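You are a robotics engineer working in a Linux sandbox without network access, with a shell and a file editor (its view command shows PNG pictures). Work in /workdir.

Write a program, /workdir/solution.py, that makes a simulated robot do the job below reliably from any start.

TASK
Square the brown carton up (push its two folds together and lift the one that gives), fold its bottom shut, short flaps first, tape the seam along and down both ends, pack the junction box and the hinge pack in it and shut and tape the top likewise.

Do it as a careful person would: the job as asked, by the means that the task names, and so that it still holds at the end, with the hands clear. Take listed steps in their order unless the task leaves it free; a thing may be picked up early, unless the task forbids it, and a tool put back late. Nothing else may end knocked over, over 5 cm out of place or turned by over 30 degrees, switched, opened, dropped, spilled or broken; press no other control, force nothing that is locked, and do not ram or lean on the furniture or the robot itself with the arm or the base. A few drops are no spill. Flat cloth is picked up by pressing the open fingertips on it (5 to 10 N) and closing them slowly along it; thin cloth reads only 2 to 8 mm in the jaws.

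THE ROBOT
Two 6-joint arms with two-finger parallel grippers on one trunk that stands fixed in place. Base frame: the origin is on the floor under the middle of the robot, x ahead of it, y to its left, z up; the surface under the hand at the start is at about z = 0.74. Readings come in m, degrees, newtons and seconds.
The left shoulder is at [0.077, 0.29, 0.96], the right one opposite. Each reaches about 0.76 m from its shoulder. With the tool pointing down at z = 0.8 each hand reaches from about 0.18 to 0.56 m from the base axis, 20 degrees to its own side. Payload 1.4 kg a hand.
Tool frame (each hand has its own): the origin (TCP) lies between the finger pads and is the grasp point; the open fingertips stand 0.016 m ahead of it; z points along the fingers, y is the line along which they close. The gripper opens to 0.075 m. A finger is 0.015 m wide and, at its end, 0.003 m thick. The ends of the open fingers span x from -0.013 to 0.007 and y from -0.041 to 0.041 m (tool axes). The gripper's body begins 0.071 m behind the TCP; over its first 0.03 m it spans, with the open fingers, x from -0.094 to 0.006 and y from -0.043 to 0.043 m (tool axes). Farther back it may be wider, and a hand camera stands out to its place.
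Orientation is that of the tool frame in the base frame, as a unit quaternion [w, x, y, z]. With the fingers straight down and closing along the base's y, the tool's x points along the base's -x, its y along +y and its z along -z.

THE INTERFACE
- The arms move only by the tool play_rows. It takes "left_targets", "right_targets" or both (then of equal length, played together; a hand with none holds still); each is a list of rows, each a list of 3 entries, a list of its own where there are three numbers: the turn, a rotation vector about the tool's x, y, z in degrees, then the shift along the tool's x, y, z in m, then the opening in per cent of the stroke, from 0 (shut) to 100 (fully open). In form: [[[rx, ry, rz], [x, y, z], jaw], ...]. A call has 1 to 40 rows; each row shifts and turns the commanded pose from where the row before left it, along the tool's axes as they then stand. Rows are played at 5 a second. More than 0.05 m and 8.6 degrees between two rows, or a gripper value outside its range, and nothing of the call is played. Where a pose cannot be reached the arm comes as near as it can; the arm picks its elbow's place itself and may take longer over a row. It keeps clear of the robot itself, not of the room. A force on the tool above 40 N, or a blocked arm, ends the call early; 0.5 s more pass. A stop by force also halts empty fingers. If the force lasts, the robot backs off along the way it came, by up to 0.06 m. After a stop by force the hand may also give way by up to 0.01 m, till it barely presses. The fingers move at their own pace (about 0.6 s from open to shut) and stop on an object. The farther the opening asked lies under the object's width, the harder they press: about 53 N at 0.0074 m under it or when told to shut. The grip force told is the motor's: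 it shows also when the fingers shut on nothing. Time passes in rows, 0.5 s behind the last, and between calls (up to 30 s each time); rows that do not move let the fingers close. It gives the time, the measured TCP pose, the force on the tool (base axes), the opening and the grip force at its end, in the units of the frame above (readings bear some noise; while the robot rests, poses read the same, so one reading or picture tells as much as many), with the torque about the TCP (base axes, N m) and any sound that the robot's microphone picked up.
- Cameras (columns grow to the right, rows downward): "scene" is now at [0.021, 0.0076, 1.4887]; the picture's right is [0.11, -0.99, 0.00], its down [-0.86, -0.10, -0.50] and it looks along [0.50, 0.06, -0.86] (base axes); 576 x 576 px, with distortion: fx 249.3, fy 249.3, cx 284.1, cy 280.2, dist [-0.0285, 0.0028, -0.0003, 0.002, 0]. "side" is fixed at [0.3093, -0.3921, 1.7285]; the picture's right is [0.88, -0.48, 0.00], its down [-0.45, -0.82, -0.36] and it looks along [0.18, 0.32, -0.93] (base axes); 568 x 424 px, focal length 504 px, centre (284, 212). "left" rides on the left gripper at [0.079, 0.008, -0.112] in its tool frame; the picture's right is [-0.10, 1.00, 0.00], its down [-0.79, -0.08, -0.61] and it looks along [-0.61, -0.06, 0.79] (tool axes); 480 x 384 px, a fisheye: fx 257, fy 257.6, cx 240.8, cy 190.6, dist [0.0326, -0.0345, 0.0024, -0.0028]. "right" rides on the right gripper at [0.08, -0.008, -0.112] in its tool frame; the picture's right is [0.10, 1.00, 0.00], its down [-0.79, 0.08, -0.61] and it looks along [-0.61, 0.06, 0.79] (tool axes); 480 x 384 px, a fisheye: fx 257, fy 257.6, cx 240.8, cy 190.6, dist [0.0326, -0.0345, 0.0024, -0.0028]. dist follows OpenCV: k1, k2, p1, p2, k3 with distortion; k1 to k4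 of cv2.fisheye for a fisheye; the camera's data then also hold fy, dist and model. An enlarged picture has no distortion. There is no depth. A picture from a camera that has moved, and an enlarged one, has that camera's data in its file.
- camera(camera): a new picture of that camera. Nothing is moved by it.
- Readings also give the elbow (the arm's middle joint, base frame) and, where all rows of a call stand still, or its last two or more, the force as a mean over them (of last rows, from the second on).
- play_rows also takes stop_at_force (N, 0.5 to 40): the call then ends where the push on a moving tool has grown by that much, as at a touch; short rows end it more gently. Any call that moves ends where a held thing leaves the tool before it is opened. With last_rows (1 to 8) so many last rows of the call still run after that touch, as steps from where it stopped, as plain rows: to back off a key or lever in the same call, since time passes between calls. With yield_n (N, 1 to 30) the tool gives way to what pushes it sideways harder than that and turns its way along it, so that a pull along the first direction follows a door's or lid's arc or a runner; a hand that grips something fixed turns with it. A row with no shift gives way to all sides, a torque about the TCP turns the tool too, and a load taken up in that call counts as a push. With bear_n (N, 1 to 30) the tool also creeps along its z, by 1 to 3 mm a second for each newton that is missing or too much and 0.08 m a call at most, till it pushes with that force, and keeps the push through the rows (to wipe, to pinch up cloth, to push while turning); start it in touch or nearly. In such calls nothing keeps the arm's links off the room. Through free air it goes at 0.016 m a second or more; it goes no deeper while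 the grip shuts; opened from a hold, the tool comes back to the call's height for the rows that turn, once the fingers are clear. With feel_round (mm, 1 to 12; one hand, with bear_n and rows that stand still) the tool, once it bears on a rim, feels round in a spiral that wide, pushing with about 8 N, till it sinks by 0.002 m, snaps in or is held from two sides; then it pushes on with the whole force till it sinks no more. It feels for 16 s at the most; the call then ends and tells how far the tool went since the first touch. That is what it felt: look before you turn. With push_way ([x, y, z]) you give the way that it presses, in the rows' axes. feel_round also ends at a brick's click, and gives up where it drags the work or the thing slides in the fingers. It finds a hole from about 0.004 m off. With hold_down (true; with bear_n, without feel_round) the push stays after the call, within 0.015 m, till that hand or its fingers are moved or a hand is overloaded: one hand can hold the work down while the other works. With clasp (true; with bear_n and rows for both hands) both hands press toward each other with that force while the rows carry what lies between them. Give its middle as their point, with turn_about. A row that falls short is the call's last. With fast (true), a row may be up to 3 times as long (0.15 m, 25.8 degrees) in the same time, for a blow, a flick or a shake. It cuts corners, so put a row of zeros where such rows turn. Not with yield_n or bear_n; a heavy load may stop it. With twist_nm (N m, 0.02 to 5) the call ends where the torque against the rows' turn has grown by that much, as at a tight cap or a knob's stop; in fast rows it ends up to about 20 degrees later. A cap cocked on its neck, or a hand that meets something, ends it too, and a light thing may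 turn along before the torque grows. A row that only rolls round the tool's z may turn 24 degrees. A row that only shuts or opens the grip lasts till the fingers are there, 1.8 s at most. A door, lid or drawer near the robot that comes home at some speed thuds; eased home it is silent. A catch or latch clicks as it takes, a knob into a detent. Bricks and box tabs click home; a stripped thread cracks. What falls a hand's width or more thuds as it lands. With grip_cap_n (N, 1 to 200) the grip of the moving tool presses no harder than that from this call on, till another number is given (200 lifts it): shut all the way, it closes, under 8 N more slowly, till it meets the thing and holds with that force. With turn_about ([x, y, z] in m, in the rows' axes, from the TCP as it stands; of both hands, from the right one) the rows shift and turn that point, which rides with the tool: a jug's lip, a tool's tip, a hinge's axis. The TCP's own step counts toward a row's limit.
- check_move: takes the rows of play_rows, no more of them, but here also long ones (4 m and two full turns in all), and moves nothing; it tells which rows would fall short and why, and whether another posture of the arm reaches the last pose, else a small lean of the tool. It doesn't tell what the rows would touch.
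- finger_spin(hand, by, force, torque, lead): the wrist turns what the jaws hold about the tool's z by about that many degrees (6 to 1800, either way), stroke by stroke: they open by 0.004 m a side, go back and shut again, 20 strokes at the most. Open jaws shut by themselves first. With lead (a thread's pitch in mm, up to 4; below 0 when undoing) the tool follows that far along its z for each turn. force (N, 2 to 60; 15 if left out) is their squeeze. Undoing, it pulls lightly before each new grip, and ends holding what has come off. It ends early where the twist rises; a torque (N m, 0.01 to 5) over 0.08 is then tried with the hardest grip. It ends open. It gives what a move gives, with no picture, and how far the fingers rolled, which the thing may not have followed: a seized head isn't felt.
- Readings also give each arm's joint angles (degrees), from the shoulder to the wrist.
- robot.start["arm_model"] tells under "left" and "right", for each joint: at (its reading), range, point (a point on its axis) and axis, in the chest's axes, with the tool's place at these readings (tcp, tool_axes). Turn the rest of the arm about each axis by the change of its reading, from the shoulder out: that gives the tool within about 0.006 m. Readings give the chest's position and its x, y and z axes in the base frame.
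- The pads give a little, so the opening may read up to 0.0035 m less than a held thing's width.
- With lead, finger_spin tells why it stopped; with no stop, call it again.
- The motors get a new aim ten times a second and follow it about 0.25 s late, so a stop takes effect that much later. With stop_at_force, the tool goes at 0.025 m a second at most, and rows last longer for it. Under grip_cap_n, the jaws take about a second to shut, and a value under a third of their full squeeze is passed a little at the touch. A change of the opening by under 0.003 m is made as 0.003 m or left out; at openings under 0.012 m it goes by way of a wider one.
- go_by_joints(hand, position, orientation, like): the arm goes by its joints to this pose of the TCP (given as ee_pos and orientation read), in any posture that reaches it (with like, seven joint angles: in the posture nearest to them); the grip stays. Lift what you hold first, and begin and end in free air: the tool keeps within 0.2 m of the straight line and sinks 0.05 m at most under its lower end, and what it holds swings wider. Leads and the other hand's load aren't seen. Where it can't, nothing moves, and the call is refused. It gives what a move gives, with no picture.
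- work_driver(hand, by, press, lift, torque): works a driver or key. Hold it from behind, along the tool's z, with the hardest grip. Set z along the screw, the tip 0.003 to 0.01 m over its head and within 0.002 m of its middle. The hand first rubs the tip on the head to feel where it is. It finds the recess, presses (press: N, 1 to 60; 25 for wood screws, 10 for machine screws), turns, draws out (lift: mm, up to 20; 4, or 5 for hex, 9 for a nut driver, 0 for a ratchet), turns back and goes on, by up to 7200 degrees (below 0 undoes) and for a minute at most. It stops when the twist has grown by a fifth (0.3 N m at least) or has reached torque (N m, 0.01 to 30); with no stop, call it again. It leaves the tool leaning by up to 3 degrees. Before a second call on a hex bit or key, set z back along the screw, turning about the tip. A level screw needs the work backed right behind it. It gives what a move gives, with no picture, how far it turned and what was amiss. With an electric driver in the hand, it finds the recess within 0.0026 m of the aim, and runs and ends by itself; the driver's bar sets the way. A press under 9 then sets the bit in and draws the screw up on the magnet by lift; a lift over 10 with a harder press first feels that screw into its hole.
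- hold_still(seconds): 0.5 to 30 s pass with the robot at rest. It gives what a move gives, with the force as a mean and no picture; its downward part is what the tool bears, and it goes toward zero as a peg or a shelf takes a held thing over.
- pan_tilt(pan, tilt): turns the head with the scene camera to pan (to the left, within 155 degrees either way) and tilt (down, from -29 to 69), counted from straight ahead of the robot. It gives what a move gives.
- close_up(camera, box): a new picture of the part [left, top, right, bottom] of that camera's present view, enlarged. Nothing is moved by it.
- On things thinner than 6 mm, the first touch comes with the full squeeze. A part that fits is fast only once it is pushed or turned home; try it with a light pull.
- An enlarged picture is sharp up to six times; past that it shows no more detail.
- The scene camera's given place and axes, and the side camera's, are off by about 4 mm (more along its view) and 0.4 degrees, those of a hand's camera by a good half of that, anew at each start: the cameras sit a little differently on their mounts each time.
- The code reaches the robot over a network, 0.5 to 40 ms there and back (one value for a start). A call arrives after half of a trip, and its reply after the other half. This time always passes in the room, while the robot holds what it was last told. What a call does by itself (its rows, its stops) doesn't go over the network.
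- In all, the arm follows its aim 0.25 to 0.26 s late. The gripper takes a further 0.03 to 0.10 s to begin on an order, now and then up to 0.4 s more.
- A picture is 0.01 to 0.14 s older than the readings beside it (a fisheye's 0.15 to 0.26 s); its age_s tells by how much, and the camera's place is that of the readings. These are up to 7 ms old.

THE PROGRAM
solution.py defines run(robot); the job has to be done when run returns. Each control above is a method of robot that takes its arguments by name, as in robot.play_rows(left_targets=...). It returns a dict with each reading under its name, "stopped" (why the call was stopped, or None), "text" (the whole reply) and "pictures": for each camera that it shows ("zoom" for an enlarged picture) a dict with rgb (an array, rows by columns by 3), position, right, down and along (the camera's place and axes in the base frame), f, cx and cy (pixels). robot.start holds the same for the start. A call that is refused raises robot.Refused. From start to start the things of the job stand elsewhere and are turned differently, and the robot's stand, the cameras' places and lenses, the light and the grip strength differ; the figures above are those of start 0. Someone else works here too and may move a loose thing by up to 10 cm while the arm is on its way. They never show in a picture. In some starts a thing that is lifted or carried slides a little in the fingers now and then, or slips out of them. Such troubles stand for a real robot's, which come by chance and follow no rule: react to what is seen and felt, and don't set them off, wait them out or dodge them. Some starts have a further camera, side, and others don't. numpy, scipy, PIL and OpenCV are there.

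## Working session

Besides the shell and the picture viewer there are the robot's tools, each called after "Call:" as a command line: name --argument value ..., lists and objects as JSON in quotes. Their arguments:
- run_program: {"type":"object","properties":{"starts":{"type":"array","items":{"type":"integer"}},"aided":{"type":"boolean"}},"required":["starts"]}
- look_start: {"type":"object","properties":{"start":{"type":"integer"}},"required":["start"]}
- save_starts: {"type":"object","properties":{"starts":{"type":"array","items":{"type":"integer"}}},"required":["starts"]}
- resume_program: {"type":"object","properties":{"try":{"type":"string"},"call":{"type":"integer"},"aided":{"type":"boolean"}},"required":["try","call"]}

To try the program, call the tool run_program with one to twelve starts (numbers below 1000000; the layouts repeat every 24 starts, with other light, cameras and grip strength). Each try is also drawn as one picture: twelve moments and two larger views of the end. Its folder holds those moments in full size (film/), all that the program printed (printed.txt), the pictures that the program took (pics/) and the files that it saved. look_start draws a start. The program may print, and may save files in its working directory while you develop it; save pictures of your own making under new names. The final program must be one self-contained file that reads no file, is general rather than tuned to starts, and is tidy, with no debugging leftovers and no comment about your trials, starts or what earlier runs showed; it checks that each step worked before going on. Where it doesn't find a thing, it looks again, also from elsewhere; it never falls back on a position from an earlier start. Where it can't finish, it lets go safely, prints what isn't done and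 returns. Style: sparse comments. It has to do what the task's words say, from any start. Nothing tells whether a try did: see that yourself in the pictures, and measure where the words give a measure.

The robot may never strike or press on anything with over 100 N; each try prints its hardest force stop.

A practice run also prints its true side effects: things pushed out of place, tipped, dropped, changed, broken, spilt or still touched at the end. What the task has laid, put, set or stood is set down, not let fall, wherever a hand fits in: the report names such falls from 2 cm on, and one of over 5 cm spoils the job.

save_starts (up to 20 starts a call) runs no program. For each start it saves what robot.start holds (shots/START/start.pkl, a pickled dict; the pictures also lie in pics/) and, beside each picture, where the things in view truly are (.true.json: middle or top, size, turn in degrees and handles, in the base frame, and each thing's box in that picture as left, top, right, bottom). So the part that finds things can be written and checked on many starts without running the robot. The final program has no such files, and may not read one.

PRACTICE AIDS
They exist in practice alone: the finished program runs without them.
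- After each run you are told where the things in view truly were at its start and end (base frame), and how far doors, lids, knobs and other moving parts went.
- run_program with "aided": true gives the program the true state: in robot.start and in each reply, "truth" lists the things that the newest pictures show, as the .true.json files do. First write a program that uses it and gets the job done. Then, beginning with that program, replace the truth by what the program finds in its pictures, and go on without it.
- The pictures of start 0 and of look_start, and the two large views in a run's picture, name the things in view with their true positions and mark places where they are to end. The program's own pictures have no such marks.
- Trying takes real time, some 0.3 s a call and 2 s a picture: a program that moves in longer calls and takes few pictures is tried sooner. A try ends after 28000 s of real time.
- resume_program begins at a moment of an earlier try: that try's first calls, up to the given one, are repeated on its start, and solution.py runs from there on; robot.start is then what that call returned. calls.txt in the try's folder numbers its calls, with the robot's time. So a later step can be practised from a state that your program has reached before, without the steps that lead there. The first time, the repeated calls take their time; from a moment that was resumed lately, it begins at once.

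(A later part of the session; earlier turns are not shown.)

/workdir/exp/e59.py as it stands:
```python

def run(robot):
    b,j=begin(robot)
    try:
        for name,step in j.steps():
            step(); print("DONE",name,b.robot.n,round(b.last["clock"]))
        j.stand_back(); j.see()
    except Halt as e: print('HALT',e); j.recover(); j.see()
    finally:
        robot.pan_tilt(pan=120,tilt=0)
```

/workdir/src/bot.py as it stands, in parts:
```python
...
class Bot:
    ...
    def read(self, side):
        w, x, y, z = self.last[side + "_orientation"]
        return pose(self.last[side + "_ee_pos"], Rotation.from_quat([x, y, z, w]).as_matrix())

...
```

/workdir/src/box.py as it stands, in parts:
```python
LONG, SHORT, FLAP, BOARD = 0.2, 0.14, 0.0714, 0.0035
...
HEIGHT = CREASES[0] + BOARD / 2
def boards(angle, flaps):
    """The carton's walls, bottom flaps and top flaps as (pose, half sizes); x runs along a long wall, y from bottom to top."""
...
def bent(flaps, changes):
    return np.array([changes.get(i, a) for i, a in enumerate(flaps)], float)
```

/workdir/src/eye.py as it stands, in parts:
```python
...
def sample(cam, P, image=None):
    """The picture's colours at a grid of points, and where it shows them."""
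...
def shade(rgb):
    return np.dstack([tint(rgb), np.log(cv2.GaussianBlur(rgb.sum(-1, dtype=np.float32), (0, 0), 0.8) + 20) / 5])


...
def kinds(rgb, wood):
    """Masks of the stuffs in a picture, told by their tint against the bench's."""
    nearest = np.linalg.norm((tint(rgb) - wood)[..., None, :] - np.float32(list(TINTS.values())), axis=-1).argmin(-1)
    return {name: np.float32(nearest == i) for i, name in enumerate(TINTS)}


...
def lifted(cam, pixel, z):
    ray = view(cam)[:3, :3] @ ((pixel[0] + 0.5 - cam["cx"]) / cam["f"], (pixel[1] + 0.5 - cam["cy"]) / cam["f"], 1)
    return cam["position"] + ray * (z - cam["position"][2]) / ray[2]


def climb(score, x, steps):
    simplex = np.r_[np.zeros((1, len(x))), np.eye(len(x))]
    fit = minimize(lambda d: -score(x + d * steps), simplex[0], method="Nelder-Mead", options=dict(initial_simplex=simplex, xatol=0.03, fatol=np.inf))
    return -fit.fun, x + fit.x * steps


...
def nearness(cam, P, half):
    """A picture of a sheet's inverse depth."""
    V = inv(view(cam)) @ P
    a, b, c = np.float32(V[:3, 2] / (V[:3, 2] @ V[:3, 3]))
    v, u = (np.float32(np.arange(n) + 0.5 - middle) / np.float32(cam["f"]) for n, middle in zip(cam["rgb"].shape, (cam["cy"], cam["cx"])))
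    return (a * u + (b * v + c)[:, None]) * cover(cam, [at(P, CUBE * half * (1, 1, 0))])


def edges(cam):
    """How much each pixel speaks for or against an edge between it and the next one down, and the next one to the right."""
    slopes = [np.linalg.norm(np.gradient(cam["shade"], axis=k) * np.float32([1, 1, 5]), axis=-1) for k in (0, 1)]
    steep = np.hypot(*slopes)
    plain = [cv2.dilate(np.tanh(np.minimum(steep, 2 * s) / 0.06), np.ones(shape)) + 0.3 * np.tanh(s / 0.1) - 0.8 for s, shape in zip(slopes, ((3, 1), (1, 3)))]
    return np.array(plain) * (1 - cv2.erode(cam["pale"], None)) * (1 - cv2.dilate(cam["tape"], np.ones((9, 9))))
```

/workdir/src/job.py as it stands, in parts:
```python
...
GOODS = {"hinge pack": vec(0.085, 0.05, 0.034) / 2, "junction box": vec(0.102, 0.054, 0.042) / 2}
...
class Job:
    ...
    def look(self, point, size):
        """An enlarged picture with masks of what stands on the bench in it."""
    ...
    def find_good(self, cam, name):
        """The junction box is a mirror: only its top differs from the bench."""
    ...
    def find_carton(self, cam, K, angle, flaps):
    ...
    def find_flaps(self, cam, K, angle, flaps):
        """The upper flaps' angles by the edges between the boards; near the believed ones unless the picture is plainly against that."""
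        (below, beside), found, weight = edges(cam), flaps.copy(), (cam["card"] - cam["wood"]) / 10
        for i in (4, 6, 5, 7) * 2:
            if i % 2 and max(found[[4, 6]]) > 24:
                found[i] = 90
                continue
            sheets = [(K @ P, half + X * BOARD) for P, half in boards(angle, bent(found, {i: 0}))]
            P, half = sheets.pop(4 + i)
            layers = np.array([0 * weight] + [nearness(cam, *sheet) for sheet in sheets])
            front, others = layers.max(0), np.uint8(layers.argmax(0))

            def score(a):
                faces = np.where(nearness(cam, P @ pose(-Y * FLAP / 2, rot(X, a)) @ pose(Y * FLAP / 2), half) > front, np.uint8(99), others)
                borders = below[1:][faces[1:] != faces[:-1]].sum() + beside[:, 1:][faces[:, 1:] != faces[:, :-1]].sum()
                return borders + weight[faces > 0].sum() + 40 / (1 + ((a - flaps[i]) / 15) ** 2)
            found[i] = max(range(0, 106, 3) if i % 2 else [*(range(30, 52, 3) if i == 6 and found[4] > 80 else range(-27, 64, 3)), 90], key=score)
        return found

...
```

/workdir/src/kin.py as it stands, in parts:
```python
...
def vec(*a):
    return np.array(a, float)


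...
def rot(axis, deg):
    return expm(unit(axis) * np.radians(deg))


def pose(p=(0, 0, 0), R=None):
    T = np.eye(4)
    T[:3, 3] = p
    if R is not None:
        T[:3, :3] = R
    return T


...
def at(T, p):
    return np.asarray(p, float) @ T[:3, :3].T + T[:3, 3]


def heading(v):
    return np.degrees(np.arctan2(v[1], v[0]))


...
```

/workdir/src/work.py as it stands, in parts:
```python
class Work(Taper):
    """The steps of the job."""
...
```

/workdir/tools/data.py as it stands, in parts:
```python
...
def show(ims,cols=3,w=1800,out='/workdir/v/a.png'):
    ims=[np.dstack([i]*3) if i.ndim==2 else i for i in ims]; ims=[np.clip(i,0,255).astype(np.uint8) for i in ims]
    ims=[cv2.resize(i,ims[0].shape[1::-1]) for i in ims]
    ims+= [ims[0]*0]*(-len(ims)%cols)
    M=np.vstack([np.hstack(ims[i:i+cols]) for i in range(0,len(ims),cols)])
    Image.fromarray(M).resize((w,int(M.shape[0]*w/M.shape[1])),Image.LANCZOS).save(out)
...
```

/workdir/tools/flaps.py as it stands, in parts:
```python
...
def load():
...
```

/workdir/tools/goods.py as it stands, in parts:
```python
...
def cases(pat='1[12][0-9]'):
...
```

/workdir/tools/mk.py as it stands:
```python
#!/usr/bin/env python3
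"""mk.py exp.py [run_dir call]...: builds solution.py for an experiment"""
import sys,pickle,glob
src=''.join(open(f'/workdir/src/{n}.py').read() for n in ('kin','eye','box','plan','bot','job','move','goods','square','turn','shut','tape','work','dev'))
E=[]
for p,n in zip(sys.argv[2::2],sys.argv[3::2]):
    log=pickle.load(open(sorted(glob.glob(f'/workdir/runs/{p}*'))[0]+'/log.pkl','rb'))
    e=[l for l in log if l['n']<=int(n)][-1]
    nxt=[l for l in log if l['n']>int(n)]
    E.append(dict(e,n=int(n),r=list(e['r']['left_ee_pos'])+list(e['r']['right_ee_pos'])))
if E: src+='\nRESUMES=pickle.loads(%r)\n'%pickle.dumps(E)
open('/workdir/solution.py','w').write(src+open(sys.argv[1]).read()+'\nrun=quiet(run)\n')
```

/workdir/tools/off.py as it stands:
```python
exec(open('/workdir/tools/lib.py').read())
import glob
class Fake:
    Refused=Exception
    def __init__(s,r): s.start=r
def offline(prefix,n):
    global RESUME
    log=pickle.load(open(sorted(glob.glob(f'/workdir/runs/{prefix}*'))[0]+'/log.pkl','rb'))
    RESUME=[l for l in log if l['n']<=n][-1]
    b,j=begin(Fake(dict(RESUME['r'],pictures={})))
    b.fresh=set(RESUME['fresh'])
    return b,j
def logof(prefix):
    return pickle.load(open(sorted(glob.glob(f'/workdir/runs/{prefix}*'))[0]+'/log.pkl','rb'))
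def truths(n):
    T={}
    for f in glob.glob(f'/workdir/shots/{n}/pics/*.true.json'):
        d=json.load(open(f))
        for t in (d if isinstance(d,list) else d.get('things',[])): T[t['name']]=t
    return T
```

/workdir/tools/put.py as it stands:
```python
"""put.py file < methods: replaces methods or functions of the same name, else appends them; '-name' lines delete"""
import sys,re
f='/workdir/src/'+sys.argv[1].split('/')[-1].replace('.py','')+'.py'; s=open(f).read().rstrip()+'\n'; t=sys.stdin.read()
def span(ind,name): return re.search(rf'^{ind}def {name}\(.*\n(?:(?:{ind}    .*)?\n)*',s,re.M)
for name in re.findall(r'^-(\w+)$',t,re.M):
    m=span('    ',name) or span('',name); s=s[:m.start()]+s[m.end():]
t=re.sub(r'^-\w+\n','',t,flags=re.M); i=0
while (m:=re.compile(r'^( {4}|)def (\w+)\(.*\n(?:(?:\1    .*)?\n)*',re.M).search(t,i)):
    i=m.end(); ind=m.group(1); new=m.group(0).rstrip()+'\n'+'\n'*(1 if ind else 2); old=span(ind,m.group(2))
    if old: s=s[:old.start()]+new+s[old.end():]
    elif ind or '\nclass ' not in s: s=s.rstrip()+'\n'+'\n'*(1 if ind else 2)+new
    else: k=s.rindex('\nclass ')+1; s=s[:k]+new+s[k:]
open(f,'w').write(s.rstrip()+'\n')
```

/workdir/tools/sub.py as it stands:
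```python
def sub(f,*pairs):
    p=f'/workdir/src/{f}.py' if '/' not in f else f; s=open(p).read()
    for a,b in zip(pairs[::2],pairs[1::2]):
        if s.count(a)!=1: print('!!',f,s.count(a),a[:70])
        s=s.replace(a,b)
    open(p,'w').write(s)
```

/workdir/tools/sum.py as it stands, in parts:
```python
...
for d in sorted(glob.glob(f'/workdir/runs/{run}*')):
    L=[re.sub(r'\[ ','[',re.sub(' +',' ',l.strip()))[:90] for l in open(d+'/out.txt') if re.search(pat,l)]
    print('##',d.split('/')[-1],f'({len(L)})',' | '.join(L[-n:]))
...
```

```bash
cd /workdir && cat > /tmp/b.py <<'E'
exec(open('/workdir/tools/data.py').read())
import collections
R=collections.defaultdict(list)
for f in sorted(glob.glob('/workdir/runs/12[0-9]_start*/see*.pkl')):
    d=pickle.load(open(f,'rb'))
    T,th,g=d['truth']; K,a,fl=d['beliefs'][0]
    if T[2,1]<0.9 or np.linalg.norm((K-T)[:2,3])>0.016 or abs(heading(K[:3,0])-heading(T[:3,0]))>2: continue
    cam=d['cam']
    if min(g[4],g[6])>85 or 25<g[6]<60:
        strips = at(K, [[(u, HEIGHT, v) for u in np.linspace(0.02, 0.085, 40)] for v in (-0.05,0.05)])
        far,near=np.median(sample(cam,strips)[0].sum(-1),1)
        R[f[14:27]].append((int(g[6]),far,near))
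for k,v in R.items():
    flat=[(n/f,f) for g,f,n in v if g>85]
    if not flat: continue
    F=np.median([f for _,f in flat])
    print(k,'flat %.2f %.2f'%(min(flat)[0],max(flat)[0]),'tilt',[(g,round(n/F,2)) for g,f,n in v if g<85][:4])
E
python3 /tmp/b.py | sed 's/np.float64//g' | head -40
```

```text
121_start55/s flat 1.02 1.14 tilt []
121_start61/s flat 0.85 1.15 tilt [(59, (1.15))]
121_start62/s flat 0.97 1.07 tilt []
121_start63/s flat 0.94 1.12 tilt [(59, (1.02))]
121_start64/s flat 0.97 1.08 tilt [(58, (0.98))]
121_start65/s flat 0.94 1.07 tilt []
121_start67/s flat 0.99 1.11 tilt [(59, (1.1)), (59, (1.08))]
121_start68/s flat 1.01 1.13 tilt []
121_start69/s flat 0.97 1.11 tilt []
121_start70/s flat 0.96 1.12 tilt []
121_start71/s flat 0.97 1.12 tilt []
122_start69/s flat 0.93 1.10 tilt [(49, (1.01)), (49, (1.01)), (49, (1.06))]
123_start62/s flat 0.92 1.11 tilt []
123_start70/s flat 1.03 1.11 tilt []
123_start72/s flat 1.01 1.17 tilt []
123_start73/s flat 0.90 1.16 tilt [(59, (1.11))]
123_start74/s flat 1.02 1.16 tilt [(59, (1.07)), (53, (1.07)), (53, (1.07)), (53, (1.07))]
123_start75/s flat 1.04 1.20 tilt []
123_start77/s flat 0.96 1.13 tilt []
123_start78/s flat 1.01 1.16 tilt []
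123_start80/s flat 0.99 1.10 tilt []
123_start83/s flat 1.00 1.12 tilt []
123_start90/s flat 0.96 1.11 tilt []
123_start93/s flat 0.86 1.12 tilt [(59, (1.01))]
126_start100/ flat 0.98 1.10 tilt []
126_start101/ flat 0.84 1.11 tilt []
126_start102/ flat 1.02 1.15 tilt []
126_start103/ flat 0.93 1.06 tilt [(59, (0.86)), (49, (0.74)), (49, (0.74)), (52, (0.77))]
126_start104/ flat 1.00 1.13 tilt []
126_start105/ flat 0.93 1.11 tilt [(59, (1.08))]
126_start106/ flat 0.98 1.08 tilt [(59, (1.11))]
126_start107/ flat 0.93 1.13 tilt [(59, (0.99))]
126_start97/s flat 0.94 1.08 tilt [(59, (1.18)), (52, (1.11)), (52, (1.1)), (52, (1.11))]
126_start98/s flat 1.01 1.15 tilt [(53, (1.11)), (53, (1.11)), (53, (1.11)), (53, (1.11))]
126_start99/s flat 0.99 1.19 tilt []
```

```bash
cd /workdir && cat > /tmp/b.py <<'E'
exec(open('/workdir/tools/data.py').read())
M=[]
for run in sorted(glob.glob('/workdir/runs/12[36]_start*')):
    txt=open(run+'/out.txt').read()
    for n in re.findall(r'\[(\d+)\] see .* f \[90 90 90 90\]/\[[89]\d \d+ [89]\d \d+\]\ntaped 0.0',txt)[:3]:
        d=pickle.load(open(f'{run}/see{int(n):03}.pkl','rb'))
        cam=d['cam']; stuff=kinds(cam['rgb'],d['wood']); cam=dict(cam,shade=shade(cam['rgb']),pale=stuff['grey']+stuff['blue'],**stuff)
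        j=Work.__new__(Work); j.z=d['z']
        _,K,angle,flaps=j.find_carton(cam,*d['beliefs'][0])
        (below, beside), found, weight = edges(cam), flaps.copy(), (cam["card"] - cam["wood"]) / 10
        i=6
        sheets = [(K @ P, half + X * BOARD) for P, half in boards(angle, bent(found, {i: 0}))]
        P, half = sheets.pop(4 + i)
        layers = np.array([0 * weight] + [nearness(cam, *sheet) for sheet in sheets])
        front, others = layers.max(0), np.uint8(layers.argmax(0))
        def score(a):
            faces = np.where(nearness(cam, P @ pose(-Y * FLAP / 2, rot(X, a)) @ pose(Y * FLAP / 2), half) > front, np.uint8(99), others)
            borders = below[1:][faces[1:] != faces[:-1]].sum() + beside[:, 1:][faces[:, 1:] != faces[:, :-1]].sum()
            return borders + weight[faces > 0].sum() + 40 / (1 + ((a - flaps[i]) / 15) ** 2)
        M.append((run[14:]+':'+n,[score(90)-score(a) for a in range(30,52,3)]))
M.sort(key=lambda m:min(m[1])); print(len(M))
for m in M[:8]+M[len(M)//2:][:1]: print(m[0],np.round(m[1]))
E
python3 /tmp/b.py
```

```text
44
126_start103:495 [-55.   5. 135. 168. 168. 158. 162. 163.]
126_start103:505 [-50.  30. 158. 177. 176. 177. 181. 178.]
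126_start106:429 [  4. 131. 261. 275. 278. 278. 279. 274.]
126_start101:445 [ 21.  23. 189. 257. 261. 257. 253. 248.]
126_start100:467 [ 48. 235. 251. 245. 243. 240. 239. 230.]
126_start104:449 [ 57. 101. 253. 284. 284. 279. 279. 273.]
123_start78:489 [ 67. 117. 117. 113. 110. 104. 107. 106.]
126_start107:532 [ 77. 230. 257. 256. 253. 255. 256. 253.]
123_start70:194 [288. 292. 291. 289. 284. 282. 285. 279.]
```

```bash
cd /workdir && python3 - <<'E'
exec(open('tools/sub.py').read())
sub('/workdir/src/job.py','range(30, 52, 3) if i == 6','range(39, 52, 3) if i == 6')
E
cat > /tmp/c.py <<'E'
import sys; sys.argv+=['x']
exec(open('/workdir/tools/goods.py').read())
for n,b,j,fs in cases('126'):
    if n!='96': continue
    ims=[]
    for f in (fs[0],fs[2]):
        cam=look(j,f); j.things={}
        for name in GOODS:
            r=j.find_good(cam,name); print(name,r[0],r[1][:3,3],r[2],b.truth[name]['centre'])
        blue=cam["blue"] * (cam["shade"][..., :2].sum(-1) < -0.09)
        ims+=[cam['rgb'],np.dstack([cam['grey'],cam['blue'],blue])*255]
    print(j.wood)
    ims[0],ims[1]=[i[220:380,100:260] for i in ims[:2]]
    show(ims,2,1100)
E
python3 /tmp/c.py
```

```text
hinge pack 1.621570529937744 [0.5607 0.1059 0.7682] [0.0425 0.017  0.025 ] [0.564, 0.109, 0.76]
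junction box 1.6117146015167236 [0.4622 0.1456 0.7642] [0.051 0.027 0.021] [0.461, 0.146, 0.764]
hinge pack 1.3558263778686523 [0.498  0.1554 0.7602] [0.0425 0.025  0.017 ] [0.564, 0.109, 0.76]
junction box 1.651235818862915 [0.4628 0.1459 0.7642] [0.051 0.027 0.021] [0.461, 0.146, 0.764]
[0.1606 0.2212]
```

View /workdir/v/a.png

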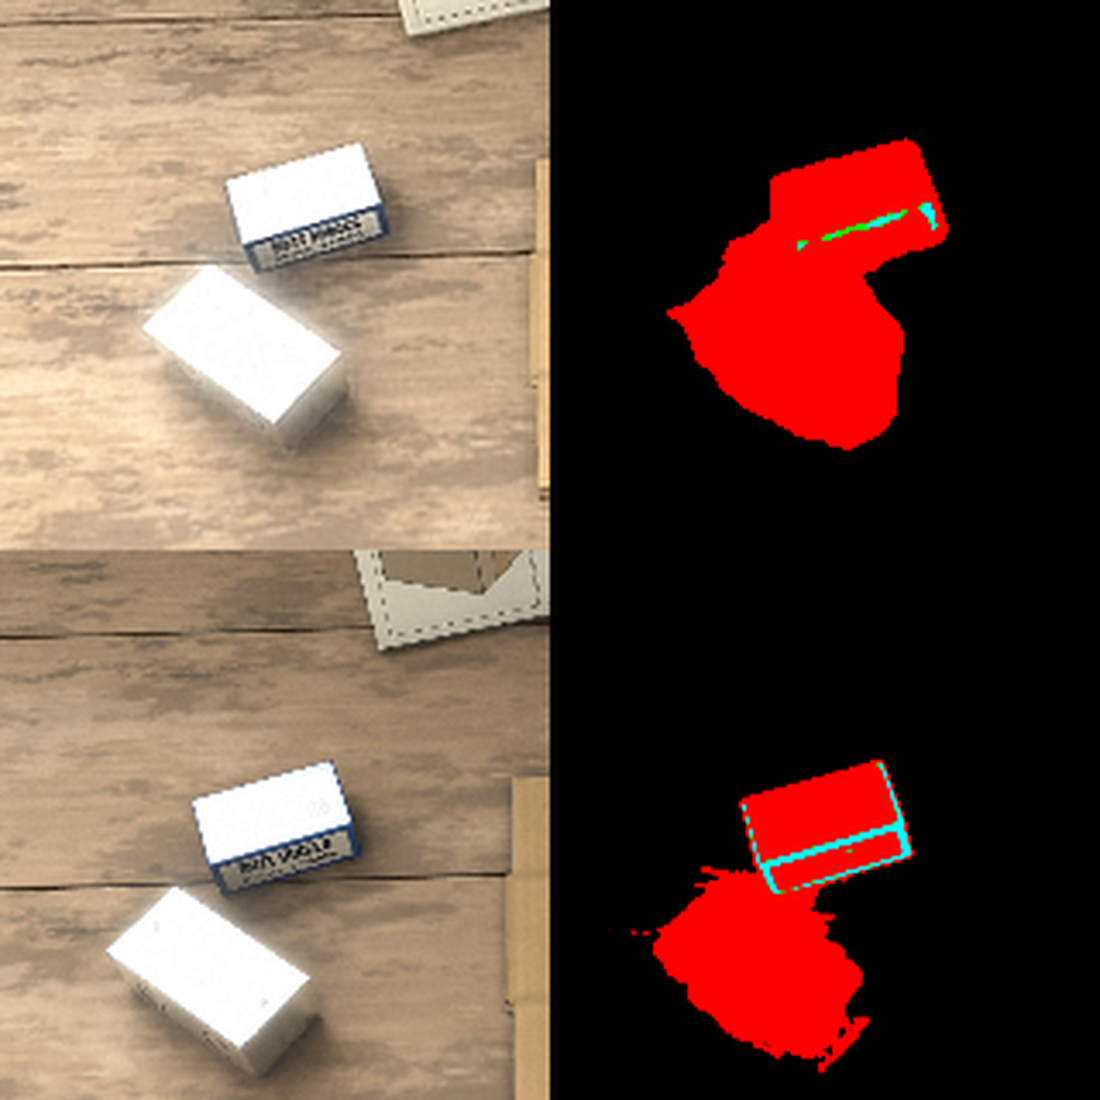

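```bash
cd /workdir && python3 tools/put.py eye <<'E'
def seek(cam, score, clue, middle, size, yaws, tries=1):
    """The x, y and yaw with the best score, for a thing whose middle lies near the densest places of the clue."""
    wide, steps = size * cam["f"] / 0.8, vec(0.012, 0.012, 8)
    density, found = cv2.blur(cv2.blur(clue, (int(wide),) * 2, borderType=cv2.BORDER_CONSTANT), (int(wide / 2),) * 2), []
    for n in range(tries):
        pixel = cv2.minMaxLoc(density)[3]
        cv2.circle(density, pixel, int(wide / 2), 0, -1)
        starts = [vec(*(lifted(cam, pixel, middle[2]) - rot(Z, yaw) @ middle)[:2], yaw) for yaw in yaws]
        found += [climb(score, x, steps) for x in sorted(starts, key=score)[-2 if n else -3:]]
    return climb(score, max(found, key=lambda one: one[0])[1], -steps / 3)
E
cat > /tmp/c.py <<'E'
import sys; sys.argv+=['x']
exec(open('/workdir/tools/goods.py').read())
for n,b,j,fs in cases('12[36]'):
    t=time.process_time(); j.things={}; out=[]
    whole=look(j,fs[0])
    for name,f in zip(GOODS,fs[2:4]):
        for cam in (whole,look(j,f)):
            r=j.find_good(cam,name); j.things[name]=r[1:]
            out.append('%.2f %3.0f%s'%(r[0],1000*np.linalg.norm(r[1][:2,3]-b.truth[name]['centre'][:2]),'' if r[2][2]==GOODS[name][2] else 'S'))
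    print(n,*out,'t%.1f'%(time.process_time()-t),sep=' | ')
E
python3 /tmp/c.py
```

```text
99 | 1.93   4 | 2.21   5 | 1.56   6 | 1.54   5 | t2.3
98 | 2.22  11 | 2.36   8 | 1.76   6 | 1.76   6 | t2.4
97 | 2.44   9 | 2.37   9 | 1.89   9 | 1.90   9 | t2.2
96 | 1.85   3 | 2.08   2 | 1.61   1 | 1.65   2 | t2.4
107 | 2.35   7 | 2.37   7 | 1.94   6 | 1.94   7 | t2.3
106 | 2.59   8 | 2.53   7 | 1.86   5 | 1.88   5 | t2.3
105 | 1.96   6S | 2.30   9 | 1.93   7 | 1.91   7 | t2.3
104 | 2.28  12 | 2.31  12 | 1.90  11 | 1.90  10 | t2.3
103 | 2.01  11 | 2.23  10 | 1.75   8 | 1.73   9 | t2.4
102 | 2.11  10 | 2.28   9 | 1.75   7 | 1.72   7 | t2.4
101 | 2.40  13 | 2.41  13 | 1.96  11 | 1.95  11 | t2.3
100 | 2.37   9 | 2.39   8 | 1.89   6 | 1.88   6 | t2.4Traceback (most recent call last):
  File "/tmp/c.py", line 5, in <module>
    whole=look(j,fs[0])
  File "<string>", line 4, in look
  File "<string>", line 702, in look
  File "<string>", line 702, in <genexpr>
AttributeError: 'Aided' object has no attribute 'outline'
```

```bash
cd /workdir && python3 tools/mk.py exp/e59.py && cp -r src src_bak_127
```

```text
(no output)
```

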